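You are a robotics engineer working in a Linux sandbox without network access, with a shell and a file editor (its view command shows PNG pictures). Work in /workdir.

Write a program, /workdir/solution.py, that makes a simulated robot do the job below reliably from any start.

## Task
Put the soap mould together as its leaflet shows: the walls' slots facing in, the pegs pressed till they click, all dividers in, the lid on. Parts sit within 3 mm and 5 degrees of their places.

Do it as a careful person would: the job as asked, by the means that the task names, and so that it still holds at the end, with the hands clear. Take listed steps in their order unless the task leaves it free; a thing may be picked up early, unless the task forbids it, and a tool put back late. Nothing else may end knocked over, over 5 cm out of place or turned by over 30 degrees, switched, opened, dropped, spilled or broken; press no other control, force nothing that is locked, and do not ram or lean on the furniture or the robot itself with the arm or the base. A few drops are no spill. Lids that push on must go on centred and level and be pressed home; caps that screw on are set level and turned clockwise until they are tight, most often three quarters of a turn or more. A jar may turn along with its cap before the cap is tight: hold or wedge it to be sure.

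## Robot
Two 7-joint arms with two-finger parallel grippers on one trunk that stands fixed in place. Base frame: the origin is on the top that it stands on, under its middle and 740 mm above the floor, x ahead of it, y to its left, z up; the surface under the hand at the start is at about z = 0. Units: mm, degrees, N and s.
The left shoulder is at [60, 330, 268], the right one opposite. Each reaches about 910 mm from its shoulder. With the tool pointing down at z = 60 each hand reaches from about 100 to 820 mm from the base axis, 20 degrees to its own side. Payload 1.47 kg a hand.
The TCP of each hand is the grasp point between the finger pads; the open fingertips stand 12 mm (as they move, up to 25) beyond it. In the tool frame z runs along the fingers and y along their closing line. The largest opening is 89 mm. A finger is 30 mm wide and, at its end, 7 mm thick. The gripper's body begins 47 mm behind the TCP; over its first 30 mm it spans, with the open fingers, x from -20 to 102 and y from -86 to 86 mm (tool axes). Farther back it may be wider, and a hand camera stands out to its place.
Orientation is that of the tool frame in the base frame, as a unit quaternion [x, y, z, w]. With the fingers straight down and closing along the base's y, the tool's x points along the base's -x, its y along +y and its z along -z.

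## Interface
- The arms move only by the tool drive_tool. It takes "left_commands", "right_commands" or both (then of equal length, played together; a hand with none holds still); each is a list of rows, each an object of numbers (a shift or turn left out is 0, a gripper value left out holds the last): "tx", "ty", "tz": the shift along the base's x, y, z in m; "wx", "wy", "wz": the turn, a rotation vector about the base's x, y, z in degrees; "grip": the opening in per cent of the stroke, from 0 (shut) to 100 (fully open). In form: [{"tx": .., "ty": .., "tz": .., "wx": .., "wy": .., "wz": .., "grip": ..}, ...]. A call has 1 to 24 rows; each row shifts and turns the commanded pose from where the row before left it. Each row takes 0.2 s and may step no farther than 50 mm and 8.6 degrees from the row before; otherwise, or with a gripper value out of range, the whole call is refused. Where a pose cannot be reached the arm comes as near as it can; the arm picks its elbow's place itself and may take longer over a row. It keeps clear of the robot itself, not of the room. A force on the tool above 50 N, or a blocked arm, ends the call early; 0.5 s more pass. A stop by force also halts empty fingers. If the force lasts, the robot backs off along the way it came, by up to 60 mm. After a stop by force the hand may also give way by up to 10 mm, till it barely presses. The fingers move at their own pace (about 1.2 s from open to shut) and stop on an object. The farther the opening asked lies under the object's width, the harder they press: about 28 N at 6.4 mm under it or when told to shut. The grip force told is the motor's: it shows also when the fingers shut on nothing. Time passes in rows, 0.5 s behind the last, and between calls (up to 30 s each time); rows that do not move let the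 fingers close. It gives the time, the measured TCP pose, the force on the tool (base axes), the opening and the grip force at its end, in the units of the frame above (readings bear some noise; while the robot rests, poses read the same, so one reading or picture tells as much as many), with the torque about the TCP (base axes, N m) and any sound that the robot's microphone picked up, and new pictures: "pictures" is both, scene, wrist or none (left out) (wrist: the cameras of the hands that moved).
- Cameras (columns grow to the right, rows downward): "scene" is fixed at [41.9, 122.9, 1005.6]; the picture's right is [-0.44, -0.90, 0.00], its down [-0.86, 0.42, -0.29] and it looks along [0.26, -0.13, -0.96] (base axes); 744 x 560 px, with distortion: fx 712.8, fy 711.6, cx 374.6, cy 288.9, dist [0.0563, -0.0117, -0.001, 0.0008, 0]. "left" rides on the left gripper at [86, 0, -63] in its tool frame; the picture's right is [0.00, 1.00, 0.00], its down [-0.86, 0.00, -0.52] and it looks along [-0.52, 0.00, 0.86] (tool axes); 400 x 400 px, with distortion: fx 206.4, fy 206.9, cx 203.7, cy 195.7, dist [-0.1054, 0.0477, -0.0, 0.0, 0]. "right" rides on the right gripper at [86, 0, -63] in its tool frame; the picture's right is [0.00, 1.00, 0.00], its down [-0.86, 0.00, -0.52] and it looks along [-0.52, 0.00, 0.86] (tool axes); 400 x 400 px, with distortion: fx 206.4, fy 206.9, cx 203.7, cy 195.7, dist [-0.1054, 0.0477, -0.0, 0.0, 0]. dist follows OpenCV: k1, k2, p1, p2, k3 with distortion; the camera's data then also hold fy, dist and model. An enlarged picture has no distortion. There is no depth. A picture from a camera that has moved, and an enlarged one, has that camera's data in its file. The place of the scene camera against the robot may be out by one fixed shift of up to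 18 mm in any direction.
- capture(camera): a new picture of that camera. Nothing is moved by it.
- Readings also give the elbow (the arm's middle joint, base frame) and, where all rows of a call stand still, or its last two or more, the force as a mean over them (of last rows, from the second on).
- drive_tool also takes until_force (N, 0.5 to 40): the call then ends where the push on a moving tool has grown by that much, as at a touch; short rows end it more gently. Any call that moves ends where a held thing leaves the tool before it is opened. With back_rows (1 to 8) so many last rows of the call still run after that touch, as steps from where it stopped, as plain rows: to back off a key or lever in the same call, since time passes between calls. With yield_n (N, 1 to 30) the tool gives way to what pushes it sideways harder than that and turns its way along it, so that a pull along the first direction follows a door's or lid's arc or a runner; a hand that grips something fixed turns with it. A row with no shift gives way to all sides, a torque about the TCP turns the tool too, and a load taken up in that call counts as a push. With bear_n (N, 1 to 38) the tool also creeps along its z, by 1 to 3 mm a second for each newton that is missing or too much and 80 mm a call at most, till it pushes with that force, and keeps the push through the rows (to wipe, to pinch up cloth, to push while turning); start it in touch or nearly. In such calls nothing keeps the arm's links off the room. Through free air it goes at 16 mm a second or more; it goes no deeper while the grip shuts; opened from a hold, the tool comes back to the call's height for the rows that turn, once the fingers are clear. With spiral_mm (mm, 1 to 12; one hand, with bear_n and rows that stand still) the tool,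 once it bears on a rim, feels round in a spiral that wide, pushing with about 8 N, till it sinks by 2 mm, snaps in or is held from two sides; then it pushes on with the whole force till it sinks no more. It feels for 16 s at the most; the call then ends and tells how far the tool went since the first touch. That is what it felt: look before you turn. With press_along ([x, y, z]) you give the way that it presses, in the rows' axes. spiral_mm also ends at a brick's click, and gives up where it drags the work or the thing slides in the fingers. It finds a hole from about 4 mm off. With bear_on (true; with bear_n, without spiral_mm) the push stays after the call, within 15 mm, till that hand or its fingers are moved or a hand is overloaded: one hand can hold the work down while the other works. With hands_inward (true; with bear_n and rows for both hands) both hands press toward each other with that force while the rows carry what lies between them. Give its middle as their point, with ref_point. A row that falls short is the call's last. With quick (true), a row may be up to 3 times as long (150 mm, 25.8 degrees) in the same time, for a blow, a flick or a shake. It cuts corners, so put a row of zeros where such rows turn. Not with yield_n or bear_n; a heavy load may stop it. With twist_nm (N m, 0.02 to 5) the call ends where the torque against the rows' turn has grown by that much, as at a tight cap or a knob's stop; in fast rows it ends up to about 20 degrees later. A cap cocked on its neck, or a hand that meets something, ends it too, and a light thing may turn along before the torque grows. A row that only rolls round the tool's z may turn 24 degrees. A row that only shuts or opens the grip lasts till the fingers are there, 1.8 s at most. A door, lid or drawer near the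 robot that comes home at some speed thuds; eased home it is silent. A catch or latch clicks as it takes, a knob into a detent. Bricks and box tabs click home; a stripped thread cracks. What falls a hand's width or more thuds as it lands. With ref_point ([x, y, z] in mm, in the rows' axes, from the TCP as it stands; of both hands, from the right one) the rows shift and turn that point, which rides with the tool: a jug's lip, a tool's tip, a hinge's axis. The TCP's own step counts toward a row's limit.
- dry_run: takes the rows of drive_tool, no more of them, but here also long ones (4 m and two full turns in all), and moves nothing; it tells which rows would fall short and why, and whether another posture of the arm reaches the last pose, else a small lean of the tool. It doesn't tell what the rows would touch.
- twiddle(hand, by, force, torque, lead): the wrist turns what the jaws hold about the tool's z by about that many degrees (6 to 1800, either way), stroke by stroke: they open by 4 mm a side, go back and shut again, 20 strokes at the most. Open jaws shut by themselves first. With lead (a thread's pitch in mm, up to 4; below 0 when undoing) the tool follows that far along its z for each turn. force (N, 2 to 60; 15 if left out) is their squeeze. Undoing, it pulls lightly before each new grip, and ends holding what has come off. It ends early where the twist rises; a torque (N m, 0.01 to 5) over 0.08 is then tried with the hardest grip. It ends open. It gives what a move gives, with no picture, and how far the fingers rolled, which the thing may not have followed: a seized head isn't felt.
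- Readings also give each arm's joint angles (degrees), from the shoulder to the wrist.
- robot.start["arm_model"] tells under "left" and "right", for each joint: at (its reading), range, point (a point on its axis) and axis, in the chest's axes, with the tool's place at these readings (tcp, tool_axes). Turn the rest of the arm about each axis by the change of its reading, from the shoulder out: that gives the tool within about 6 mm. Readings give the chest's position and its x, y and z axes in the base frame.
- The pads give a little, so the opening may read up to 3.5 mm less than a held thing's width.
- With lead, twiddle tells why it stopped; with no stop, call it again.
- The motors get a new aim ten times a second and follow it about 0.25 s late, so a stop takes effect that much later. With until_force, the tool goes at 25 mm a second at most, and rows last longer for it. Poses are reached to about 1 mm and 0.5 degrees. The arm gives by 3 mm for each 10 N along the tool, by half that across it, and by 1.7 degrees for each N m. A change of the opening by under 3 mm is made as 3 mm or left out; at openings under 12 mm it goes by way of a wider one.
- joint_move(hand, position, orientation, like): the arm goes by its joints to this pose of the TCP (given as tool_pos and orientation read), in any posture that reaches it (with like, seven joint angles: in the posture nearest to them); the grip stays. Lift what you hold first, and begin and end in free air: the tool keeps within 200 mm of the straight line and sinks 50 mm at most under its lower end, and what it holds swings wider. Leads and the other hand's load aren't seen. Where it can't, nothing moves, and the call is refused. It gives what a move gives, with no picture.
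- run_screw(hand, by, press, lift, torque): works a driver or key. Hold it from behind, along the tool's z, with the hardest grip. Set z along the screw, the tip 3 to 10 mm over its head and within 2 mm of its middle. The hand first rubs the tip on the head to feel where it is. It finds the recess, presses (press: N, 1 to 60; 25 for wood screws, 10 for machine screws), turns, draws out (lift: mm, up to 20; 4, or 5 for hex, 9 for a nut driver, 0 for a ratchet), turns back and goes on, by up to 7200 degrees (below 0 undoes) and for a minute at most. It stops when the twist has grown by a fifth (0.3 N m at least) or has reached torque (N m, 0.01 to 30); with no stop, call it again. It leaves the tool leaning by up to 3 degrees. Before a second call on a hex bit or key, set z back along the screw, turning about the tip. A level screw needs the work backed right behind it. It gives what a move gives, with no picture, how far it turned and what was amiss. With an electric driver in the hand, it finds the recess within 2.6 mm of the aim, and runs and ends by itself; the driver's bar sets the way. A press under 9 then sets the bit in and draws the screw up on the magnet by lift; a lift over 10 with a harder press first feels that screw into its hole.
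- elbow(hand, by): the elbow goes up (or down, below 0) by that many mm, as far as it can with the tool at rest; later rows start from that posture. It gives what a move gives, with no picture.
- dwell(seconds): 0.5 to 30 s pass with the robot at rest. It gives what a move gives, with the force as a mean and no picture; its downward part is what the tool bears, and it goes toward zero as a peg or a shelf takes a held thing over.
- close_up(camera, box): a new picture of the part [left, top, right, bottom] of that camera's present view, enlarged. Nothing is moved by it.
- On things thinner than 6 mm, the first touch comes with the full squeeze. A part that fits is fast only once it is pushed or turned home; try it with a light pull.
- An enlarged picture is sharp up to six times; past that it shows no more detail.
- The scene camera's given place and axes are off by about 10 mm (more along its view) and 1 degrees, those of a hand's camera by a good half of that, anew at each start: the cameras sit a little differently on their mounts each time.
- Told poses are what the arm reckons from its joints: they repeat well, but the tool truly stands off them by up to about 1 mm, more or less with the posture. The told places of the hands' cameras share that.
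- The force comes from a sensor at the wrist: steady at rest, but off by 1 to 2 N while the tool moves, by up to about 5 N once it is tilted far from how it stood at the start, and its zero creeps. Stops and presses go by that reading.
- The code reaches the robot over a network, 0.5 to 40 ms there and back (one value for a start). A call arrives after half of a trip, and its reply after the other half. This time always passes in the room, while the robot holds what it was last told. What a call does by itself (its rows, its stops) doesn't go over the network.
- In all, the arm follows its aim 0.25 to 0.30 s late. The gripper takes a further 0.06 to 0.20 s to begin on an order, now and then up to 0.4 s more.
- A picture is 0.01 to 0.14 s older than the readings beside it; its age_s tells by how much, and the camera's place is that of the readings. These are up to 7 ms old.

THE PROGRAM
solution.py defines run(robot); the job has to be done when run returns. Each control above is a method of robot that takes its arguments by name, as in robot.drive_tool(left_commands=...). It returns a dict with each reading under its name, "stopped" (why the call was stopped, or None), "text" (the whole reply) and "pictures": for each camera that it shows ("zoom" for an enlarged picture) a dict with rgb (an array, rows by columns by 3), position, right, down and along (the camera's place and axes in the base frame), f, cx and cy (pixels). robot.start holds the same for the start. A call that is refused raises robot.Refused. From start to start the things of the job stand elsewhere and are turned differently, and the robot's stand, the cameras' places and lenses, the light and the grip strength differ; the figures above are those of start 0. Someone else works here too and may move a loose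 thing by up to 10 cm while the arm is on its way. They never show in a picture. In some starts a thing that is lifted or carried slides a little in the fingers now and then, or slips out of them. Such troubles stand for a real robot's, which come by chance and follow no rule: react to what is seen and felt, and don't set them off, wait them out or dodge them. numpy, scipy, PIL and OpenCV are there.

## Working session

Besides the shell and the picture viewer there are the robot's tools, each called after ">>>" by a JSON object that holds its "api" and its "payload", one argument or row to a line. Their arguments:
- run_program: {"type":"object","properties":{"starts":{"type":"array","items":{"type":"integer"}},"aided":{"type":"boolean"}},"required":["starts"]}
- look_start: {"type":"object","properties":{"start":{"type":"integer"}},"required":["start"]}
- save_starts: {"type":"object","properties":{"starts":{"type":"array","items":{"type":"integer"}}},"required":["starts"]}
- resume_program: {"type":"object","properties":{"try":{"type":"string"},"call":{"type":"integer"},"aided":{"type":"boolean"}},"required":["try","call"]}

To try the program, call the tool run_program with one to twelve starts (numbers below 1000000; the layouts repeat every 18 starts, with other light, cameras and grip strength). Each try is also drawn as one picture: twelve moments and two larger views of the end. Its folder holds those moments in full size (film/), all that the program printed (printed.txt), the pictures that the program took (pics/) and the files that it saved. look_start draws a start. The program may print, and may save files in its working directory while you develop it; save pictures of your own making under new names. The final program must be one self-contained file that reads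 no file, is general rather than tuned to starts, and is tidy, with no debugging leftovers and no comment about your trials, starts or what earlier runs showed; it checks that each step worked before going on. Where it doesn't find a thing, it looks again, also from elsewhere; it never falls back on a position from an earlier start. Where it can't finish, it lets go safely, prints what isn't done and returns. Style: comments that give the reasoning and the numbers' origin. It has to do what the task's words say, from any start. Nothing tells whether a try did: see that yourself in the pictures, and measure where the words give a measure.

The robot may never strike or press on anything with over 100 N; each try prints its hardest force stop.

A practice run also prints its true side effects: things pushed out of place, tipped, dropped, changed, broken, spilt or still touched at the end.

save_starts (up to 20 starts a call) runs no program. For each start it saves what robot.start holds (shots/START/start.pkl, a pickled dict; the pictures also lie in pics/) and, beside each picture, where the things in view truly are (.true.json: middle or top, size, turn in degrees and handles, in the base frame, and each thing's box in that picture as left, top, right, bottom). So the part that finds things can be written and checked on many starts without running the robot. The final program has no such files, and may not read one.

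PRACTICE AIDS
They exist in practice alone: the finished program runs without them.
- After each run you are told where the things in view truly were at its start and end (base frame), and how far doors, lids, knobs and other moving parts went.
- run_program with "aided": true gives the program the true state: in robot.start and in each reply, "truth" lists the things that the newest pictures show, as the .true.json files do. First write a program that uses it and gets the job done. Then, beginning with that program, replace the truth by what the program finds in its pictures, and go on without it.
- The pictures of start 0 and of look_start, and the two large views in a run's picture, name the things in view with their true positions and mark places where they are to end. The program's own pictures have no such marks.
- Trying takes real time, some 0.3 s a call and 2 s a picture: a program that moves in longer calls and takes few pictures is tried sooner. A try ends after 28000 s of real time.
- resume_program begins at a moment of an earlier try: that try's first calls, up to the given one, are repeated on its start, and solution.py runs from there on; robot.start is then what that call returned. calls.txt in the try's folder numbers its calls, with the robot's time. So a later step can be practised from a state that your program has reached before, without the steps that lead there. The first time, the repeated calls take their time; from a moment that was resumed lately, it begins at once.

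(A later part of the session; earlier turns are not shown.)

```bash
cd /workdir && cat src/c_vision.py src/c2_search.py src/d_kin.py
```

```text
from b_parts import *
# ---------------------------------------------------------------------------
# Vision: the edges of the known shapes are matched to the edges in the pictures.
# ---------------------------------------------------------------------------

FAINT = 1.5    # edge strength (grey levels per pixel) that counts half; grain stays under it
CHANCE = 0.45  # mean edge response that a shape can collect where it is not


def edge_field(image):
    """Strength and direction of the sharp edges, as strength * (cos, sin) of the double angle.

    The gradient of a blurred copy and the strength that is usual nearby are taken off, which
    removes soft shadows, wood grain and the camera's own grain."""
    def tensor(blur):
        smooth = cv2.GaussianBlur(image, (0, 0), blur)
        gx, gy = (np.atleast_3d(cv2.Sobel(smooth, -1, i, 1 - i, scale=1 / 8)) for i in (1, 0))
        double = np.dstack([(gx * gx - gy * gy).sum(2), 2 * (gx * gy).sum(2)])
        return double, np.sqrt(np.hypot(double[..., 0], double[..., 1]))

    double, fine = tensor(0.9)
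    strength = np.maximum(fine - tensor(3.0)[1], 0)
    usual = cv2.medianBlur(np.minimum(strength * 50, 150).astype(np.uint8), 41) / np.float32(50)
    strength = np.maximum(strength - 1.5 * usual - 0.1, 0)
    return double * (strength / (fine ** 2 + 1e-6))[..., None]


def red_edge_field(rgb):
    """The changes of hue around the red pegs; shading and shadows leave the hue as it is.

    R * B / G^2 hardly changes with a warm or cool cast: its logarithm is about 0.9 on a peg,
    0.3 on the base and below 0 on wood."""
    r, g, b = np.log(rgb.astype(np.float32) + 12).transpose(2, 0, 1)
    red = np.minimum(*(cv2.GaussianBlur(c, (0, 0), 1.5) for c in (r + b - 2 * g - 0.3, r - g - 0.5)))
    near = cv2.dilate(np.clip(red / 0.15, 0, 1), np.ones((11, 11)))
    return edge_field(150 * (r - g)) * near[..., None]


class View:
    """One picture. Its camera is where the robot tells, corrected by the hand's mount error."""

    def __init__(self, picture, mount, blockers=()):
        axes = np.column_stack([picture[k] for k in ("right", "down", "along")])
        self.told = frame(*Rotation.from_matrix(axes).as_matrix().T, picture["position"])
        self.mount = mount
        self.blockers = list(blockers)
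        self.rgb = np.asarray(picture["rgb"])
        self.size = np.array(self.rgb.shape[1::-1])
        self.focal = np.array([picture["f"], picture.get("fy", picture["f"])])
        self.centre = np.array([picture["cx"], picture["cy"]]) - 0.5  # told from the corner
        self.bend = picture.get("dist", (0.0, 0.0))
        self.fields = {}

    @property
    def pose(self):
        return self.told @ self.mount

    def field(self, red):
        if red not in self.fields:
            self.fields[red] = (red_edge_field(self.rgb) if red
                                else edge_field(self.rgb.astype(np.float32)))
        return self.fields[red]

    def pixels(self, local):
        """Pixels of points given in the camera's frame."""
        flat = local[:, :2] / np.maximum(local[:, 2:], 1.0)
        r2 = np.minimum((flat ** 2).sum(1, keepdims=True), 4.0)
        return flat * (1 + self.bend[0] * r2 + self.bend[1] * r2 ** 2) * self.focal + self.centre

    def shows(self, pixels):
        return ((pixels > 2) & (pixels < self.size - 3)).all(1)

    def sees(self, points, solids):
        """Which points are in the picture and behind none of the solids (boxes, pose)."""
        pose = self.pose
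        seen = self.shows(self.pixels(apply(inv(pose), points)))
        for boxes, place in self.blockers + solids:
            if not seen.any():
                break
            back = inv(place)
            local, eye = apply(back, points[seen]), apply(back, pose[:3, 3])
            hull = np.array([[boxes[:, 0].min(0), boxes[:, 1].max(0)]])
            hidden = ray_hits(local, eye, hull, 0.0)
            hidden[hidden] = ray_hits(local[hidden], eye, boxes, -0.5)
            seen[seen] = ~hidden
        return seen


class Match:
    """The edge response across each visible edge point of a shape, `reach` mm to either side,
    and how far each point moves across its edge (in pixels) when the shape moves about `pivot`."""

    def __init__(self, shape, pose, pivot, views, solids, reach):
        found = []
        for view in views:
            camera = view.pose
            to_camera = inv(camera) @ pose
            frame_px = view.pixels(apply(to_camera, shape.corners))
            if (frame_px.max(0) < 0).any() or (frame_px.min(0) > view.size).any():
                continue
            points, ways = shape.edges(inv(to_camera)[:3, 3])
            seen = view.sees(apply(pose, points), solids)
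            if not seen.any():
                continue
            local, ways = apply(to_camera, points[seen]), ways[seen] @ to_camera[:3, :3].T
            pixels = view.pixels(local)
            along = view.pixels(local + ways) - pixels
            across = unit(along)[:, ::-1] * [1, -1]
            scale = view.focal[0] / local[:, 2]
            about = inv(camera) @ pivot
            slope = np.column_stack([((view.pixels(local + 0.1 * axis) - pixels) * across).sum(1)
                                     for axis in about[:3, :3].T]) / 0.1
            lever = np.radians(np.cross(apply(inv(about), local), slope))
            weight = np.minimum(np.linalg.norm(along, axis=1) / scale, 1.0)
            found.append((view, pixels, across, np.hstack([slope, lever]), scale, weight))
        self.amount = sum(item[5].sum() for item in found)
        if not found:
            return
        self.slopes, self.scale, self.weight = (np.concatenate([item[k] for item in found])
                                                for k in (3, 4, 5))
        self.half = int(min(reach * np.percentile(self.scale, 90), 60)) + 3
        self.steps = np.arange(-self.half, self.half + 1.0)
        rows = []
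        for view, pixels, across, _, scale, _ in found:
            spots = (pixels[:, None] + self.steps[:, None] * across[:, None]).astype(np.float32)
            # From close by a peg's plain edges count too: in the hand's shadow it shows no hue.
            field = sum(cv2.remap(view.field(red), spots, None, cv2.INTER_LINEAR)
                        for red in {shape.red, shape.red and scale.mean() < 2.2})
            turned = (field @ [1, 1j]) * ((across @ [1, -1j]) ** 2)[:, None]
            rows.append(np.maximum(turned.real - np.abs(turned.imag), 0))  # none from 22 deg off
        self.strength = np.vstack(rows).astype(np.float32)
        self.response = self.strength / (self.strength + FAINT)

    def supports(self):
        """Mean response within half a millimetre (at least one pixel) of the shape's edges: of
        all of them, and of those that move when the shape slides in the pivot's x-z plane."""
        if not self.amount:
            return 0.0, 0.0
        near = np.abs(self.steps) <= np.maximum(0.5 * self.scale, 1.0)[:, None]
        crossing = np.abs(unit(self.slopes[:, :3])[:, 1]) < 0.7
        return [float((self.response * near).max(1) @ weight / max(weight.sum(), 1e-6))
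                for weight in (self.weight, self.weight * crossing)]

    def search(self, slack):
        """The move within the slack that collects most response (cross-entropy method). It
        finds the right one of several parallel edges, which a local fit cannot."""
        dice = np.random.default_rng(0)
        rows = dice.choice(len(self.weight), 500, p=self.weight / self.weight.sum())
        response, slopes = self.response[rows], self.slopes[rows]
        response[:, [0, -1]] = 0
        best = np.zeros((1, 6))
        for share in (0.6, 0.35, 0.2, 0.1, 0.05):
            blur = share * 0.4 * np.sqrt(np.mean(slopes ** 2 @ slack ** 2)) + 0.7
            spread = response.copy()
            for step in range(1, int(2 * blur) + 1):
                wide = cv2.dilate(response, np.ones((1, 2 * step + 1)))
                spread = np.maximum(spread, wide * np.exp(-0.5 * (step / blur) ** 2))
            jolts = dice.normal(size=(400, 6)) * (dice.random((400, 6)) < 0.6) * share * slack
            trials = np.vstack([best, best[dice.integers(len(best), size=400)] + jolts])
            spots = np.clip(np.rint(trials @ slopes.T) + self.half, 0, 2 * self.half).astype(int)
            score = spread[np.arange(len(rows)), spots].mean(1)
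            best = trials[np.argsort(0.01 * ((trials / slack) ** 2).sum(1) - score)[:12]]
        return best[0]

    def settle(self, slack, gone):
        """The least-squares move onto the nearest edges; `gone` is the move made so far."""
        left, middle, right = self.strength[:, :-2], self.strength[:, 1:-1], self.strength[:, 2:]
        peaks = ((middle >= left) & (middle > right)) * self.response[:, 1:-1] ** 2
        places = self.steps[1:-1] + np.clip(
            0.5 * (left - right) / np.minimum(left - 2 * middle + right, -1e-6), -0.5, 0.5)
        move, rows = np.zeros(6), np.arange(len(peaks))
        for width in (2.0, 1.4, 1.0, 1.0):
            blur = width * np.maximum(0.3 * self.scale, 0.8)[:, None]
            pull = peaks * np.exp(-0.5 * ((places - (self.slopes @ move)[:, None]) / blur) ** 2)
            chosen = pull.argmax(1)
            weighted = self.slopes.T * (pull[rows, chosen] * self.weight)
            # Neighbouring points err alike, so the prior counts as if they were 2 px off.
            prior = 4.0 / slack ** 2
            move = np.linalg.solve(weighted @ self.slopes + np.diag(prior),
                                   weighted @ places[rows, chosen] - prior * gone)
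        return move


def level_axes(shape, pose):
    """A level frame in the shape's middle, with x along its longest side as seen from above."""
    sides = pose[:2, :3] * (shape.high - shape.low)
    x, y = sides[:, np.linalg.norm(sides, axis=0).argmax()]
    return shift(*apply(pose, shape.middle)) @ turn(EZ, np.degrees(np.arctan2(y, x)))


class Fit(Thing):
    """A shape's pose, refined from a guess.

    slack: how far the guess may be off along and about the axes of `axes` (or level_axes).
    support and cross_support: see Match.supports. evidence: its sum over what chance would give."""

    def __init__(self, shape, pose, views, solids, slack, axes=None, search=True):
        slack, gone = np.array(slack, float), np.zeros(6)
        pivot = level_axes(shape, pose) if axes is None else axes
        reach = 2.0 * slack[:3].max()
        super().__init__(shape, pose)
        for stage in range(0 if search else 1, 4):
            match = Match(shape, self.pose, pivot, views, solids, reach if stage == 0 else 1.5)
            if stage == 3 or not match.amount:
                break
            move = match.search(slack) if stage == 0 else match.settle(slack, gone)
            gone += move
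            step = pivot @ shift(*move[:3]) @ turn(move[3:], 1.0) @ inv(pivot)
            self.pose, pivot = step @ self.pose, step @ pivot
        self.amount, (self.support, self.cross_support) = match.amount, match.supports()
        self.evidence = self.amount * (self.support - CHANCE)
from c_vision import *


def unexplained(view, things):
    """A mask of the picture that is 0 along the things' edges and on the leaflet's drawings."""
    mask = np.ones(view.size[::-1], np.uint8)
    for thing in things:
        to_camera = inv(view.pose) @ thing.pose
        points, ways = thing.shape.edges(inv(to_camera)[:3, 3])
        ahead = apply(to_camera, points)[:, 2] > 40
        strokes = np.stack([view.pixels(apply(to_camera, points + 1.5 * s * ways)[ahead])
                            for s in BOTH], axis=1).round().astype(np.int32)
        cv2.polylines(mask, list(strokes), False, 0, 3)
        if thing.shape is LEAFLET and ahead.any():
            cv2.fillConvexPoly(mask, cv2.convexHull(strokes.reshape(-1, 2)), 0)
    return mask


class EdgeVolume:
    """For searching a whole area: the pictures' edges, cast back onto level planes.

    A real edge falls on the same cells from every camera place only in the plane of its own
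    height, so a cell keeps the sum of the two camera places that speak most for it. Edges that
    the known things account for are left out."""

    CELL, LAYER, BINS, RIM = 2.0, 4.0, 12, 110  # mm, mm, directions, cells around the area

    def __init__(self, views, area, red=False, known=()):
        self.corner = np.array(area[0], float)
        self.cells = np.ceil((np.array(area[1]) - self.corner) / self.CELL).astype(int)
        self.layers, self.stations = {}, {}
        for view in views:
            field = view.field(red) @ [1, 1j]
            rows, columns = np.nonzero(np.abs(field) * unexplained(view, known) > 0.5 * FAINT)
            field = field[rows, columns]
            flat = (np.column_stack([columns, rows]) - view.centre) / view.focal
            angle = np.angle(field) / 2
            rays = np.column_stack([flat, np.ones(len(flat))])
            normals = np.cross(rays, np.column_stack([-np.sin(angle), np.cos(angle), 0 * angle]))
            rays, normals = rays @ view.pose[:3, :3].T, normals @ view.pose[:3, :3].T
            heading = np.arctan2(normals[:, 0], -normals[:, 1])
            response = (100 * np.abs(field) / (np.abs(field) + FAINT)).astype(np.uint8)
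            down = rays[:, 2] < -0.2
            eye = view.pose[:3, 3]
            station = next((k for k in self.stations if length(eye - k) < 30), tuple(eye))
            self.stations.setdefault(station, []).append(
                (eye, rays[down, :2] / rays[down, 2:], self.bin(heading[down], 0), response[down]))

    def bin(self, heading, rounding):
        return np.floor(heading / np.pi * self.BINS + rounding).astype(int) % self.BINS

    def layer(self, number):
        if number not in self.layers:
            size = self.cells + 2 * self.RIM
            first, second = np.zeros((2, self.BINS, *size), np.uint8)
            for edges in self.stations.values():
                grid = np.zeros_like(first)
                for eye, run, bins, response in edges:
                    spots = eye[:2] + run * (number * self.LAYER - eye[2]) - self.corner
                    spots = np.rint(spots / self.CELL).astype(int) + self.RIM
                    on = ((spots >= 0) & (spots < size)).all(1)
                    np.maximum.at(grid, (bins[on], *spots[on].T), response[on])
                grid = np.maximum(grid, np.roll(grid, 1, 0))
                wide = np.array([cv2.dilate(plane, np.ones((3, 3))) for plane in grid])
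                grid = np.maximum(grid, wide - wide // 4)
                first, second = np.maximum(first, grid), np.maximum(second, np.minimum(first, grid))
            self.layers[number] = first + second
        return self.layers[number]

    def guesses(self, shape, rest, count, quick=False):
        """The best places and turns for a shape that lies as `rest` says, as (score, pose)."""
        eyes = [apply(inv(rest), turn(EZ, a)[:3, :3] @ (300, 0, 1000)) for a in (45, 135, 225, 315)]
        points, ways = (np.vstack(part) for part in zip(*map(shape.edges, eyes)))
        points, ways = apply(rest, points), ways @ rest[:3, :3].T
        usable = (np.abs(ways[:, 2]) < 0.5) & (np.hypot(*points.T[:2]) < (self.RIM - 1) * self.CELL)
        # Long straight lines are everywhere, so the few edges across them get an equal say.
        across = np.abs(ways[:, 0]) < 0.7
        chosen = np.concatenate([np.resize(np.random.default_rng(0).permutation(group), 30 if quick else 70)
                                 for group in map(np.flatnonzero, (usable & across, usable & ~across))
                                 if len(group)])
        points, ways = points[chosen], ways[chosen]
        layers = [self.layer(int(round(z / self.LAYER))) for z in points[:, 2]]
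        best, best_yaw = np.zeros(self.cells, np.uint16), np.zeros(self.cells, np.float32)
        step = np.degrees((2.5 if quick else 1.7) * self.CELL / np.hypot(*points.T[:2]).max())
        for yaw in np.arange(0, 360, step):
            spin = turn(EZ, yaw)
            spots = np.rint(apply(spin, points)[:, :2] / self.CELL).astype(int) + self.RIM
            bins = self.bin(np.arctan2(ways[:, 1], ways[:, 0]) + np.radians(yaw), 0.5)
            total = np.zeros(self.cells, np.uint16)
            for layer, k, (i, j) in zip(layers, bins, spots.tolist()):
                total += layer[k, i:i + self.cells[0], j:j + self.cells[1]]
            best_yaw[total > best] = yaw
            best = np.maximum(best, total)
        found = []
        for _ in range(count):
            i, j = np.unravel_index(best.argmax(), best.shape)
            place = shift(*(self.corner + self.CELL * np.array([i, j])))
            found.append((best[i, j] / (200 * len(points)), place @ turn(EZ, best_yaw[i, j]) @ rest))
            best[max(i - 5, 0):i + 6, max(j - 5, 0):j + 6] = 0
        return found


def resting(shape, attitude, floor):
    """The shape so turned, with its middle over the origin and its lowest point at `floor`."""
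    pose = attitude @ shift(*-shape.middle)
    return shift(z=floor - apply(pose, shape.points)[:, 2].min()) @ pose


def calibrate(sightings, base):
    """A hand camera's mount error and the base's pose, from the base's pose as it seemed in
    pictures taken with the wrist turned different ways. Also gives the misfit in pixels."""
    seen = []
    for view, seemed in sightings:
        points = BASE.points[view.sees(apply(seemed, BASE.points), [])][::8]
        seen.append((view, points, view.pixels(apply(inv(view.pose) @ seemed, points))))

    def unpack(v):
        return shift(*v[:3]) @ turn(v[3:6], 1.0), moved(base, (v[6], v[7], 0), (0, 0, v[8]))

    def misfit(v):
        mount, pose = unpack(v)
        errors = [view.pixels(apply(inv(view.told @ mount) @ pose, points)) - pixels
                  for view, points, pixels in seen]
        return np.r_[np.vstack(errors).ravel(), v[:3] / 5.0, v[3:6] / 0.6]  # the told tolerances

    result = least_squares(misfit, np.zeros(9))
    return (*unpack(result.x), float(np.sqrt(np.mean(result.fun ** 2))))
from a_geom import *
# ---------------------------------------------------------------------------
# Arm kinematics, used to choose among grips and postures before anything moves.
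# ---------------------------------------------------------------------------

SWEEP_STEPS = np.array([3, 3, 4, 3, 6, 5, 10])  # turn of each joint that moves the hand some 25 mm


class Kinematics:
    def __init__(self, model, chest):
        self.zero = np.array(model["at"])
        spare = np.array([5, 3, 5, 0.5, 5, 3, 6])  # degrees kept free for the small moves
        self.low, self.high = np.array(model["range"]).T + [spare, -spare]
        self.pivots = apply(chest, model["point"])
        self.axes = unit(np.array(model["axis"]) @ chest[:3, :3].T)
        self.tool = chest @ frame(*model["tool_axes"], model["tcp"])
        self.shoulder = self.pivots[0]

    def forward(self, joints):
        """The tool's pose, and each joint's pivot and axis."""
        chain, pivots, axes = np.eye(4), [], []
        for pivot, axis, angle in zip(self.pivots, self.axes, joints - self.zero):
            pivots.append(apply(chain, pivot))
            axes.append(chain[:3, :3] @ axis)
            link = turn(axis, angle)
            link[:3, 3] = pivot - link[:3, :3] @ pivot
            chain = chain @ link
        return chain @ self.tool, np.array(pivots), np.array(axes)

    def skeleton(self, joints):
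        """Points along the arm, from the shoulder to the wrist."""
        pivots = self.forward(joints)[1][[0, 3, 4, 6]]
        return np.linspace(pivots[:-1], pivots[1:], 6).reshape(-1, 3)

    def posture(self, goal):
        """Joint angles that reach the goal, or None. The elbow points up; only close to the
        arm's column, where it cannot bend far enough, it swings out to one side."""
        wrist = goal[:3, 3] - 250 * goal[:3, 2] - self.shoulder
        heading = np.degrees(np.arctan2(wrist[1], wrist[0])) * np.sign(self.axes[0, 2])
        for roll in (0.0, 60.0, -60.0):
            joints = np.array([heading, -30.0, roll, 130.0, 0.0, 80.0, 0.0])
            tool, _, axes = self.forward(joints)
            joints[6] = between(tool, goal)[1] @ axes[6]
            joints = self.follow(joints, goal)
            if joints is None or ((joints > self.low) & (joints < self.high)).all():
                return joints
        return None

    def follow(self, joints, goal):
        """From these angles to the goal by damped least squares; the upper arm's roll stays."""
        for _ in range(30):
            tool, pivots, axes = self.forward(joints)
            by, spin = between(tool, goal)
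            if length(by) < 0.5 and length(spin) < 0.2:
                middle = (self.low + self.high) / 2
                return (joints - middle + 180) % 360 - 180 + middle
            # One degree counts as 4 mm.
            jacobian = np.vstack([np.radians(np.cross(axes, tool[:3, 3] - pivots)).T, 4 * axes.T])
            jacobian[:, 2] = 0
            step = jacobian.T @ np.linalg.solve(jacobian @ jacobian.T + 0.05 * np.eye(6),
                                                np.r_[by, 4 * spin])
            joints = joints + step * min(1.0, 20 / np.abs(step).max())
        return None
```

```bash
cd /workdir && cat src/e_arm.py src/f_scene.py
```

```text
from c_vision import *
from d_kin import *
# ---------------------------------------------------------------------------
# One arm with its gripper and camera.
# ---------------------------------------------------------------------------


class Trouble(Exception):
    """A step did not work out; the caller looks again and retries."""


class OutOfReach(Trouble):
    """The robot would not go to a pose, most often to keep clear of itself."""


class Arm:
    def __init__(self, robot, side, readings):
        self.robot, self.side, self.readings = robot, side, readings
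        self.sign = 1 if side == "left" else -1
        chest = frame(*readings["chest axes"], readings["chest position"])
        self.model = Kinematics(readings["arm_model"][side], chest)
        self.mount = np.eye(4)  # the camera's true pose in its told frame
        self.lens = View(readings["pictures"][side], self.mount)
        self.aim = self.pose  # the commanded pose, from which drive_tool's rows go on
        self.load = None      # the held part, with its pose in the tool frame
        self.width = 0.0      # its width between the fingers
        self.refused = []     # poses that the robot would not go to
        self.reply = {}
        # Out to its own side with the elbow over the column, it leaves the table to the other arm.
        self.parking = shift(380, 600 * self.sign, 330) @ DOWN
        self.parked_skeleton = self.model.skeleton(self.model.posture(self.parking))
        # Postures in the open, between the columns and the leaflet, for going round either.
        self.hubs = [self.model.posture(shift(x, y * self.sign, 260) @ DOWN)
                     for x, y in ((350, 330), (280, 150), (340, 480))]

    def read(self, name):
        return np.array(self.readings[f"{self.side}_{name}"], float)

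    @property
    def pose(self):
        axes = Rotation.from_quat(self.read("orientation")).as_matrix()
        return frame(*axes.T, self.read("tool_pos"))

    @property
    def opening(self):
        return float(self.read("opening"))

    def grips(self, width):
        """Whether the fingers rest on something that wide; their pads give by up to 3.5 mm."""
        return max(width - 4.5, 1.5) < self.opening < width + 2

    @property
    def held(self):
        """The held part, with its pose in the base frame."""
        return self.load and Thing(self.load.shape, self.pose @ self.load.pose)

    def outward(self, point):
        """The direction from the shoulder to the point, as an angle."""
        x, y, _ = point - self.model.shoulder
        return float(np.degrees(np.arctan2(y, x)))

    def call(self, control, **arguments):
        self.reply = getattr(self.robot, control)(**arguments)
        self.readings.update(self.reply)
        return self.reply["stopped"]

    def rows(self, goals, stride):
        """Rows that lead from the aim through the goals in straight lines."""
        rows = []
        for start, end in zip([self.aim] + goals, goals):
            by, spin = between(start, end)
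            count = int(np.ceil(max(length(by) / stride, length(spin) / 8.0, 1.0) - 1e-6))
            values = (np.r_[by / 1000, spin] / count).tolist()
            rows += [dict(zip(("tx", "ty", "tz", "wx", "wy", "wz"), values))] * count
        return rows

    def drive(self, goal, stride=30.0, **options):
        """Go straight to the goal at `stride` mm a row. Returns why the move stopped, or None."""
        rows, (by, spin) = self.rows([goal], stride), between(self.aim, goal)
        for first in range(0, len(rows), 24):
            commands = {f"{self.side}_commands": rows[first:first + 24]}
            stopped = self.call("drive_tool", **commands, **options)
            if stopped:  # the aim stays on the line, as far along as the tool got
                share = np.clip(between(self.aim, self.pose)[0] @ by / max(by @ by, 1.0), 0, 1)
                self.aim = moved(self.aim, share * by, share * spin)
                return stopped
        self.aim = goal
        return None

    def move(self, goal, stride=30.0):
        """Go through free air."""
        stopped = self.drive(goal, stride)
        if "out of reach" in self.reply["text"] and apart(self.pose, goal)[0] > 6:
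            self.aim = self.pose
            raise OutOfReach(f"the {self.side} arm falls short")
        if stopped:
            raise Trouble(f"the {self.side} hand did not get through: {stopped}")
        if apart(self.pose, goal)[0] > 2.5:  # a search leaves the aim a little off
            self.aim = self.pose

    def feel(self, goal, stride=2.0):
        """Go slowly until the goal or a touch. The sensor errs by up to 2 N while moving."""
        return self.drive(goal, stride, until_force=3.5)

    def press(self, height, force):
        """Press down in steps till the tool is at this height or pushes with this force (after a
        click, with 10 N at most), then ease off. Returns whether it clicked.

        The arm gives by 0.5 mm a newton and swerves outward by a quarter of that. This would jam
        a part in its guides, so each step also goes inward and gives way to the side force."""
        inward, clicked = -turn(EZ, self.outward(self.pose[:3, 3]))[:3, 0], False
        for _ in range(25):
            push = self.read("ft_force")
            note("    step", self.pose[:3, 3], push, extra(self))
            if self.pose[2, 3] < height or push[2] > force:
                break
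            step = np.clip(0.5 * (force - push[2]) + 0.5, 1.0, 3.5) * (0.25 * inward - EZ)
            self.drive(moved(self.aim, step + 0.25 * push * (1, 1, 0)))
            if any(word in self.reply["text"].partition("heard:")[2] for word in ("snap", "click")):
                clicked, force = True, min(force, 10.0)
        self.drive(moved(self.aim, between(self.aim, self.pose)[0]))
        return clicked

    def search(self, radius):
        """Bear on the rim under the held part and feel round for the way in."""
        self.call("drive_tool", **{f"{self.side}_commands": [{"tz": 0.0}] * 4}, bear_n=7.0,
                  press_along=[0, 0, -1], spiral_mm=radius)
        self.aim = self.pose

    def can_drive(self, *goals):
        reply = self.robot.dry_run(**{f"{self.side}_commands": self.rows(list(goals), 25.0)})
        return "fall short" not in reply["text"]

    def jump(self, goal, joints):
        """Go to the pose by the joints, in the posture nearest to these angles; free air only.
        A wide swing that the robot refuses is made in halves."""
        try:
            stopped = self.call("joint_move", hand=self.side, position=goal[:3, 3].tolist(),
                                orientation=Rotation.from_matrix(goal[:3, :3]).as_quat().tolist(),
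                                like=joints.tolist())
        except self.robot.Refused as refusal:
            halfway = (self.read("joint angles") + joints) / 2
            if np.abs(joints - halfway).max() < 15:
                raise OutOfReach(f"the {self.side} arm cannot get there: {refusal}") from None
            self.jump(self.model.forward(halfway)[0], halfway)
            self.jump(goal, joints)
            return
        self.aim = self.pose if stopped else goal
        if stopped:
            raise Trouble(f"the {self.side} arm stopped on its way: {stopped}")

    def grip(self, opening):
        if abs(opening - self.opening) > 1:
            row = {"grip": float(np.clip(100 * opening / STROKE, 0, 100))}
            self.call("drive_tool", **{f"{self.side}_commands": [row]})

    def let_go(self, opening):
        self.grip(opening)
        self.load = None

    def picture(self, window, *hands):
        """The window (left, top, right, bottom) of the camera's view, enlarged."""
        reply = self.robot.close_up(camera=self.side, box=[int(v) for v in window])
        blockers = [(gripper_boxes(hand.opening), hand.pose) for hand in hands]
        return View(reply["pictures"]["zoom"], self.mount, [(finger_boxes(self.opening), self.pose), *blockers])

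    def cover(self, points, grain, *hands):
        """Enlarged pictures, of about `grain` mm a pixel, of those points that are in view.
        `hands` are other arms that show in them."""
        local = apply(inv(self.pose @ CAMERA @ self.mount), points)
        pixels = self.lens.pixels(local)
        seen = self.lens.shows(pixels) & (local[:, 2] > 20)
        if not seen.any():
            return []
        pixels, width = pixels[seen], self.lens.size.min()
        scale = self.lens.focal[0] / np.median(local[seen, 2])
        side = np.clip(grain * scale, 1 / 6, 1) * width
        low = np.maximum(pixels.min(0) - 0.1 * side, 0)
        span = np.minimum(pixels.max(0) + 0.1 * side, self.lens.size) - low
        pitch = span / np.ceil(span / side)
        cells = np.unique(np.floor((pixels - low) / pitch), axis=0)
        corners = np.clip(low + (cells + 0.5) * pitch - side / 2, 0, self.lens.size - side)
        return [self.picture([*corner, *(corner + side)], *hands) for corner in corners]


def viewpoint(eye, target, yaw):
    """The tool pose that puts the camera at `eye` and the target in the middle of what the
    fingers leave free (12 degrees off the tool's axis). The camera stands out toward `yaw`."""
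    sight = unit(np.subtract(target, eye, dtype=float))
    sideways = unit(np.cross(sight, turn(EZ, yaw)[:3, 0]))
    gaze = frame(np.cross(sideways, sight), sideways, sight, eye)
    return gaze @ turn(EY, 12) @ shift(*-CAMERA[:3, 3])
from c2_search import *
# ---------------------------------------------------------------------------
# What is known to be on the table.
# ---------------------------------------------------------------------------

AREA = ((40, -700), (760, 700))  # the part of the table that the arms reach well
SURE = 0.55                      # support from which a fit is taken for the real thing
ROUGH = (4, 4, 4, 5, 3, 2)       # slack of a guess from the area search
ROUGH_PEG = (4, 4, 4, 0.1, 10, 12)
ROUGH_LEVEL = (4, 4, 1, 0.2, 0.2, 1.5)  # the same for a thing that stands flat on the table


def best_of(fits):
    return max(fits, key=lambda fit: fit.evidence)


def levelled(pose):
    return shift(*pose[:2, 3]) @ turn(EZ, yaw_of(pose))


def fit_part(shape, pose, views, solids):
    """A side wall's outline is the same from both faces, so it is tried with its slots on either."""
    fit = Fit(shape, pose, views, solids, ROUGH_PEG if shape is PEG else ROUGH)
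    if shape is not SIDE:
        return fit
    return best_of([fit, Fit(shape, fit.pose @ turn(EZ, 180), views, solids, ROUGH, search=False)])


def flat_guesses(kind, volume):
    """Poses of a part that rests on the table or on a tray: the best of each attitude in turn."""
    ranked = [sorted((guess for floor in (0, TRAY_TOP) for guess in
                      volume.guesses(kind.shape, resting(kind.shape, attitude, floor), 30)),
                     key=lambda guess: -guess[0]) for attitude in kind.attitudes]
    return [pose for rank in zip(*ranked) for _, pose in rank]


def leaning_guesses(kind, volume):
    """Poses of a part rolled to any angle, with its ends at any heights that the kit offers."""
    shape, found = kind.shape, []
    span = (shape.high - shape.low).max()
    rolled = ([turn(EY, 90)] if shape is PEG
              else [turn(EX, roll) for roll in range(0, 360 if shape is END else 181, 18)])
    for attitude, rise, floor in itertools.product(rolled, range(-60, 61, 12),
                                                   (0, TRAY_TOP, 18, 25, 40, 55, WALL_TOP)):
        if abs(rise) < span and floor + abs(rise) <= WALL_TOP + 10:
            pitched = turn(EY, np.degrees(np.arcsin(rise / span))) @ attitude
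            found += volume.guesses(shape, resting(shape, pitched, floor), 2, quick=True)
    return [pose for _, pose in sorted(found, key=lambda guess: -guess[0])]


def find_leaflet(views):
    """The leaflet faces the robot. Being white, it is bluer just inside its rim than outside."""
    rim = LEAFLET.points[LEAFLET.points[:, 1] == 0][::7]
    inward = -12 * np.trunc((rim - LEAFLET.middle) / (LEAFLET.high - LEAFLET.middle)) * (1, 0, 1)
    places = np.array([(x, y, 0) for x in range(400, 820, 12) for y in range(-450, 460, 12)])
    best = (-np.inf, None)
    for yaw in range(-122, -57, 4):
        rest = turn(EZ, yaw) @ resting(LEAFLET, turn(EX, LEAFLET_LEAN), 0)
        score = np.zeros(len(places))
        for view in views:
            blue, shown = [], True
            for points in (rim + inward, rim - inward):
                points = (places[:, None] + apply(rest, points)).reshape(-1, 3)
                pixels = view.pixels(apply(inv(view.pose), points))
                shown = shown & view.shows(pixels)
                columns, rows = np.clip(pixels, 0, view.size - 1).astype(int).T
                blue.append(view.rgb[rows, columns, 2].astype(int))
            score += (np.clip(blue[0] - blue[1], -40, 40) * shown).reshape(len(places), -1).sum(1)
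        if score.max() > best[0]:
            best = (score.max(), moved(rest, places[score.argmax()]))
    return Fit(LEAFLET, best[1], views, [], (8, 8, 1, 1, 0.2, 3))


class Scene:
    def __init__(self):
        self.mould = None  # the base with all that is built on it
        self.built = []    # (kind, number of its seat)
        self.stands = []   # rack, parts board and leaflet
        self.loose = []

    def things(self, *without):
        known = [TABLE, POSTS, self.mould, *self.stands, *self.loose]
        return [thing for thing in known if thing and thing not in without]

    def solids(self, *without):
        return [thing.solid for thing in self.things(TABLE, *without)]

    def free_seats(self, kind):
        return [k for k in range(len(kind.seats)) if (kind, k) not in self.built]

    def parts(self, kind):
        return [thing for thing in self.loose if thing.shape is kind.shape]

    def missing(self, kind):
        return len(self.free_seats(kind)) - len(self.parts(kind))

    def nearest_seat(self, kind, pose):
        """How far a part stands at most beside and above the nearest free seat, and its number."""
        core, corners, options = kind.shape.core, kind.shape.corners, []
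        for number, twin in itertools.product(self.free_seats(kind), kind.twins):
            off = inv(self.mould.pose @ kind.seats[number] @ twin) @ pose
            options.append((np.hypot(*(apply(off, core) - core).T[:2]).max(),
                            np.abs(apply(off, corners) - corners)[:, 2].max(), number))
        return min(options)

    def build(self, kind, number, thing):
        self.loose.remove(thing)
        self.built.append((kind, number))
        self.mould.shape = self.mould.shape.joined(kind.shape, kind.seats[number])

    def sight_mould(self, volume, views):
        """The mould's best fit anywhere in the volume. Its two ends look alike as long as what
        is built on it is symmetric; then they keep their names."""
        shape = self.mould.shape if self.mould else BASE
        fit = best_of(Fit(shape, pose, views, [], (4, 4, 6, 1, 1, 1.5))
                      for _, pose in volume.guesses(shape, np.eye(4), 4))
        if not self.mould or fit.pose[:3, 0] @ self.mould.pose[:3, 0] > 0:
            return fit
        turned = Fit(shape, fit.pose @ turn(EZ, 180), views, [], ROUGH_LEVEL, search=False)
        return turned if turned.support > fit.support - 0.03 else fit

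    def recognise(self, views, overviews):
        """Find everything anew, in enlarged and in wide pictures of the whole area."""
        volume = EdgeVolume(views, AREA)
        mould = self.sight_mould(volume, views)
        if mould.support > SURE:
            self.mould.pose = levelled(mould.pose)
        former, self.stands, self.loose = self.loose, [find_leaflet(overviews)], []
        for shape in (RACK, BOARD):
            self.stands.append(best_of(
                Fit(shape, pose @ turn(EZ, angle), views, self.solids(), ROUGH_LEVEL)
                for _, pose in volume.guesses(shape, np.eye(4), 1) for angle in (0, 180)))
        former += [Thing(PEG, self.stands[-1].pose @ shift(x, y, HOLDER_TOP - PEG_SHOULDER))
                   for x, y in HOLDER_HOLES]
        for red in (False, True):
            volume = EdgeVolume(views, AREA, red) if red else volume
            self.find_parts({kind: [thing.pose for thing in former if thing.shape is kind.shape]
                             + flat_guesses(kind, volume)
                             for kind in KINDS if kind.shape.red == red and self.missing(kind)}, views)

    def hunt(self, kind, place, views):
        """Search around a place for a part that leans or lies on other things. If all of its
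        kind seem found, the least sure of them has to hold its own against the new guesses."""
        rivals = sorted(self.parts(kind), key=lambda fit: fit.support)[:not self.missing(kind)]
        self.loose = [thing for thing in self.loose if thing not in rivals]
        volume = EdgeVolume(views, place[:2] + [[-140], [140]], kind.shape.red, self.things(TABLE, POSTS))
        self.find_parts({kind: [thing.pose for thing in rivals] + leaning_guesses(kind, volume)},
                        views, spare=25)

    def taken(self, shape, pose):
        """Whether a part there would be under the leaflet, whose drawings and stand resemble
        parts, or inside something known. Over what it rests on, 3 mm allow for a poor height."""
        core, leaflet = apply(pose, shape.core), inv(self.stands[0].pose)
        covered = ray_hits(apply(leaflet, core), apply(leaflet, core[0] + 5000 * EZ), LEAFLET.boxes, 2.0)
        inside = ([thing.distance(core + 3 * EZ) < 0 for thing in self.things()]
                  + [thing.distance(core) < 1.5 for thing in self.loose])
        return covered.mean() > 0.6 or np.mean(inside, axis=1).max() > 0.15

    def find_parts(self, guesses, views, spare=3):
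        """Fit each kind's first guesses, accept the best fit of all, replace the fits that
        overlap it by the next guesses, and so on."""
        fits = {kind: [] for kind in guesses}
        while True:
            for kind, queue in guesses.items():
                shape, count = kind.shape, self.missing(kind)
                fits[kind] = [fit for fit in fits[kind] if count and not self.taken(shape, fit.pose)]
                while count and queue and len(fits[kind]) < (count + spare) * len(kind.attitudes):
                    pose = queue.pop(0)
                    if not self.taken(shape, pose):
                        fit = fit_part(shape, pose, views, self.solids())
                        fits[kind] += [] if self.taken(shape, fit.pose) else [fit]
            good = [(fit, kind) for kind in fits for fit in fits[kind] if fit.support > SURE]
            if not good:
                return
            fit, kind = max(good, key=lambda pair: pair[0].evidence)
            self.loose.append(fit)
            fits[kind].remove(fit)
```

```bash
cd /workdir && cat src/g_plan.py
```

```text
from e_arm import *
from f_scene import *
# ---------------------------------------------------------------------------
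# Planning: which hand takes a part how, and along which way. Nothing moves here.
# Costs are rough marks of awkwardness; one mark is a lean of 15 degrees.
# ---------------------------------------------------------------------------

HOVER = 65.0         # the fingers stand this far off for the last look at a part
CARRY = WALL_TOP + 26  # height of a carried part's underside
PASSING, LAYING_DOWN = 2.0, 6.0  # costs of passing a part to the other hand, and of a detour


def lean_of(tool):
    return 180.0 - tilt_of(tool)


def at_height(pose, height):
    return moved(pose, EZ * (height - pose[2, 3]))


def raised(pose, height):
    return at_height(pose, max(height, pose[2, 3]))


@functools.cache
def hand_shape(opening):
    return Shape(gripper_boxes(opening), step=6.0)


def finger_room(tool, width, things):
    """The opening with most room on both sides of the fingers, and that room. The fingertips
    may come close to what lies under them, so the tool is tried 3 mm short of its place."""
    rooms = [(min(gap, clearance(gripper_boxes(width + 2 * gap), tool @ shift(z=-3), things, 8.0)),
              width + 2 * gap) for gap in (7.0, 4.5, 3.0)]
    most = max(rooms)[0]
    return next(pair for pair in rooms if pair[0] > most - 0.3)


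def crampedness(room):
    return 1.5 * max(4.5 - room, 0) if room > 0.8 else np.inf


class Pick:
    """A way to take a part; `twin` is the turn of the part that the grip refers to."""

    def __init__(self, arm, thing, twin, grip, opening):
        self.arm, self.thing, self.twin, self.grip, self.opening = arm, thing, twin, grip, opening

    @property
    def tool(self):
        return self.thing.pose @ self.twin @ self.grip.pose


class Planner:
    def __init__(self, scene, arms):
        self.scene, self.arms = scene, arms
        self.failed = []  # (arm, tool pose) of the grips that did not work
        self.sequel = functools.cache(self.sequel)  # cleared whenever something has moved

    def other(self, arm):
        return self.arms[arm is self.arms[0]]

    def strain(self, arm, *poses):
        """The cost of reaching these poses: far out or round, tightly folded, or with the elbow back
        or aside, is worse. The robot keeps the middle lines of its arms 180 to 220 mm apart."""
        costs = []
        for pose in poses:
            joints = arm.model.posture(pose)
            if joints is None or any(np.less(apart(pose, bad), (30, 12)).all() for bad in arm.refused):
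                return np.inf
            gaps = arm.model.skeleton(joints)[:, None] - self.other(arm).parked_skeleton
            gap = np.linalg.norm(gaps, axis=2).min()
            if gap < 195:
                return np.inf
            reach = length((pose[:3, 3] - arm.model.shoulder)[:2])
            swing, lift, roll, fold, *_, wrist = joints
            costs.append(max(abs(swing) - 85, 0) / 15 + max(-lift - 55, 0) / 15 + abs(roll) / 60
                         + max(fold - 172, 0) / 10 + abs(wrist) / 300 + max(230 - gap, 0) / 20
                         + reach / 1000 + max(reach - 550, 0) / 60)
        return max(costs)

    def room(self, arm, tool, things):
        """How clear the hand and what it holds would be of the things."""
        room = clearance(gripper_boxes(arm.opening), tool, things)
        if arm.load:
            room = clearance(arm.load.shape.boxes, tool @ arm.load.pose, things, max(room, 0))
        return room

    def obstacles(self, arm):
        other = self.other(arm)
        return self.scene.things() + [Thing(hand_shape(30), other.pose)] + [other.held] * bool(other.load)

    def route(self, arm, goal):
        """A pose to rise to, and the (pose, joints) to go through by the joints from there.

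        The lowest clear way is taken. Where the hand or a long part would swing into something,
        the wrist makes its whole turn at one place along the way, or else at a hub off the way."""
        things, best = self.obstacles(arm), (4.0, None)
        for detour, height in itertools.product((False, True), (0, 120, 160, 220, 300, 380)):
            start, end = raised(arm.aim, height), raised(goal, height)
            first, last = arm.model.follow(arm.read("joint angles"), start), arm.model.posture(end)
            if first is None or last is None:
                continue
            for place in arm.hubs if detour else (None, (first + last) / 2, last, first):
                stops = [] if place is None else [np.r_[place[:6], ends[6]] for ends in (first, last)]
                room = 30.0
                for a, b in zip([first] + stops, stops + [last]):
                    for joints in np.linspace(a, b, int(np.abs((b - a) / SWEEP_STEPS).max()) + 2):
                        if room > best[0]:
                            room = min(room, self.room(arm, arm.model.forward(joints)[0], things))
                if room > best[0]:
                    way = [(arm.model.forward(joints)[0], joints) for joints in stops]
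                    best = (room, (start, way + [(end, last)]))
                if best[0] > 18:
                    return best[1]
        if not best[1]:
            raise OutOfReach(f"the {arm.side} hand has no clear way")
        return best[1]

    def lookout(self, arm, eyes, target):
        """A clear tool pose for looking at the target from the first of the eyes that allows one."""
        for eye in eyes:
            poses = [viewpoint(eye, target, arm.outward(target) + yaw)
                     for yaw in (0, -60, 60, -120, 120)]
            for pose in sorted(poses, key=lambda tool: max(lean_of(tool), 28)):
                if self.strain(arm, pose) < 1.6 and self.room(arm, pose, self.scene.things()) > 25:
                    return pose
        return None

    def seating(self, arm, kind, load, width):
        """The cost, number and pose (in the base's frame) of the best seat for a part held so.
        The seat guides the hand, so the fingers need less room here than elsewhere."""
        options = []
        for number in self.scene.free_seats(kind):
            for twin in kind.twins[::max(len(kind.twins) // 4, 1)]:
                seat = kind.seats[number] @ twin
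                tool = self.scene.mould.pose @ seat @ inv(load)
                cost = crampedness(finger_room(tool, width, self.scene.things())[0] + 1.5)
                if kind.shape is PEG:  # the camera should see the hole, not the wall before it
                    cost += 2 * ((seat @ inv(load))[0, 0] * seat[0, 3] < -50)
                if cost < np.inf:
                    cost += self.strain(arm, tool, moved(tool, EZ * (CARRY - seat[2, 3])))
                options.append((cost, number, seat))
        return min(options, key=lambda option: option[0])

    def pressing(self, seat, near):
        """The arm and the tool pose whose shut fingertips rest on a peg that is home. They keep a
        little away from the end wall. The `near` arm is preferred."""
        end = turn(EZ, 0 if seat[0, 3] > 0 else 180)
        top, options = self.scene.mould.pose @ shift(*seat[:3, 3]) @ end @ shift(3, 0, PEG_TOP), []
        for arm, lean, yaw in itertools.product(self.arms, (0, 12), (0, 180)):
            tool = top @ turn(EY, -lean) @ turn(EZ, yaw) @ DOWN @ shift(z=-fingertip(0))
            cost = self.strain(arm, tool, moved(tool, HOVER * EZ)) + lean / 15 + yaw / 90
            options.append((cost + (arm is not near), arm, tool))
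        return min(options, key=lambda option: option[0])[1:]

    def passing(self, giver, kind, load, width):
        """The cost, the part's pose in the air and the other hand's grip (its twin and itself)
        for passing on a part held so. The two hands lean toward each other."""
        taker, giving = self.other(giver), inv(load)
        hand = [Thing(hand_shape(width), giving)]
        options = []
        for grip in kind.grips:
            if not grip.from_top or lean_of(grip.pose) > (16 if kind.shape is PEG else 1):
                continue
            cost = grip.cost + self.sequel(taker, kind, grip)
            for twin in kind.twins[::max(len(kind.twins) // 4, 1)]:
                taking = twin @ grip.pose
                room = clearance(finger_boxes(grip.width + 14), taking, hand, 8.0)
                if cost < np.inf and room > 2.5 and clearance(HAND_BODY, taking, hand, 8.0) > 5:
                    parallel = abs(taking[:3, 1] @ giving[:3, 1])  # crossed grips square it up
                    options.append((cost + parallel + (8 - room) / 8, twin, grip))
        places = sorted(((x, y, 150) for x in (330, 400) for y in range(-240, 241, 80)),
                        key=lambda place: abs(place[1] - 200 * giver.sign) / 10
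                        - min(self.scene.mould.distance([np.multiply(place, (1, 1, 0))])[0], 90))
        for cost, twin, grip in sorted(options, key=lambda option: option[0])[:6]:
            taking = twin @ grip.pose
            up, across = (unit(-giving[:3, 2] - taking[:3, 2]),
                          unit(taking[:3, 2] - giving[:3, 2]) * giver.sign)
            attitude = inv(frame(np.cross(across, up), across, up, kind.shape.middle))
            for limit, place, yaw in itertools.product((1.1, 3.0), places[:6], (0, -30, 30)):
                pose = shift(*place) @ turn(EZ, yaw) @ attitude
                tools = [pose @ giving, pose @ taking]
                if (min(clearance(gripper_boxes(60), tool, self.scene.things()) for tool in tools) > 20
                        and clearance(kind.shape.boxes, pose, self.scene.things()) > 20
                        and all(self.strain(arm, tool, tool @ shift(z=-100)) < limit
                                for arm, tool in zip((giver, taker), tools))):
                    return cost, pose, twin, grip
        return np.inf, None, None, None

    def laying_down(self, arm):
        """The tool pose that lays the held part on the table, in the open and in both arms' reach."""
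        held, things = arm.held, self.scene.things(TABLE)
        axes = level_axes(held.shape, held.pose)
        attitude = inv(axes) @ held.pose
        attitude[:3, 3] = 0
        if held.shape is PEG and attitude[0, 2] > 0:  # tip outward, as the camera will be
            attitude = turn(EZ, 180) @ attitude
        spots = np.array([(x, y, 10.0) for x in range(160, 600, 20) for y in range(-420, 421, 20)])
        space = np.min([thing.distance(spots) for thing in things], axis=0)
        own, others = (np.hypot(*(spots - who.model.shoulder).T[:2]) for who in (arm, self.other(arm)))
        cost = (np.abs(own - 330) / 5 + np.maximum(others - 580, 0) / 6
                + np.linalg.norm(spots - held.middle, axis=1) / 20
                - np.minimum(space, length(held.shape.high - held.shape.low) / 2 + 35))
        for limit, k, yaw in itertools.product((1.3, 3.0), np.argsort(cost)[:60], (0, -45, 45, -90, 90, 180)):
            heading = arm.outward(spots[k]) + yaw
            pose = shift(*spots[k, :2]) @ turn(EZ, heading) @ resting(held.shape, attitude, 0)
            tool = pose @ inv(arm.load.pose)
            if self.room(arm, tool, things) > 15 and self.strain(arm, tool, moved(tool, 90 * EZ)) < limit:
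                return tool
        raise Trouble("there is no free place on the table")

    def sequel(self, arm, kind, grip):
        """The cost of getting a part from this grip into its seat."""
        plan = self.seating if grip.from_top else self.passing
        return plan(arm, kind, inv(grip.pose), grip.width)[0]

    def pick(self, kind, things, bound=25.0):
        """The best way to take one of these parts, or None if each costs more than `bound`."""
        options = []
        for thing, twin, grip in itertools.product(things, kind.twins, kind.grips):
            lean = lean_of(thing.pose @ twin @ grip.pose)
            if lean < 48:
                options.append((grip.cost + lean / 15 + PASSING * (not grip.from_top), thing, twin, grip))
        best = None
        for cost, thing, twin, grip in sorted(options, key=lambda option: option[0]):
            if cost >= bound:
                break
            tool = thing.pose @ twin @ grip.pose
            room, opening = finger_room(tool, grip.width, self.scene.things(thing))
            for arm in self.arms:
                total = cost + crampedness(room) + sum(
                    3 for who, pose in self.failed if who is arm and max(apart(pose, tool)) < 8)
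                if total < bound:
                    total += self.strain(arm, tool, tool @ shift(z=-HOVER), moved(tool, CARRY * EZ))
                if total < bound:
                    total += min(self.sequel(arm, kind, grip) / 4, LAYING_DOWN)
                if total < bound:
                    best, bound = Pick(arm, thing, twin, grip, opening), total - 0.1
        note("  plan", round(bound, 1))
        return best

    def sliding(self, kind, thing):
        """For a part that the fingers cannot get at: the arm, the tool pose and the shift that
        draw it to where they can. It trails the fingertips, so these go ahead of its middle."""
        things, axes = self.scene.things(thing, TABLE), level_axes(thing.shape, thing.pose)
        half = np.abs(apply(inv(axes), thing.points)).max(0)
        for distance, angle in itertools.product((40, 80, 140), range(0, 360, 90)):
            way, here = (axes @ turn(EZ, angle))[:3, 0], thing.pose
            if any(clearance(thing.shape.boxes, moved(here, step * way + 2 * EZ), things, 2.0) < -1
                   for step in range(10, distance + 1, 10)):
                continue
            thing.pose = moved(here, distance * way)
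            pick, thing.pose = self.pick(kind, [thing], 8.0), here
            options = []
            for arm, lead, lean, yaw in itertools.product(
                    self.arms if pick else [], (0, 0.35, 0.7), (0, 20, 35), (0, 90, -90)):
                tips = axes[:3, 3] + lead * half[angle // 90 % 2] * way + half[2] * EZ
                tool = (shift(*tips) @ turn(EZ, arm.outward(tips)) @ turn(EY, lean) @ turn(EZ, yaw)
                        @ DOWN @ shift(z=-fingertip(0)))
                tools = [moved(tool, share * distance * way + 6 * EZ) for share in (0, 0.5, 1)]
                if min(clearance(gripper_boxes(0), pose, things) for pose in tools) > 4:
                    cost = self.strain(arm, *tools, moved(tool, HOVER * EZ))
                    options.append((cost + lean / 15, arm, tool, distance * way))
            if any(option[0] < np.inf for option in options):
                return min(options, key=lambda option: option[0])[1:]
        raise Trouble("the fingers have no room to take it")
```

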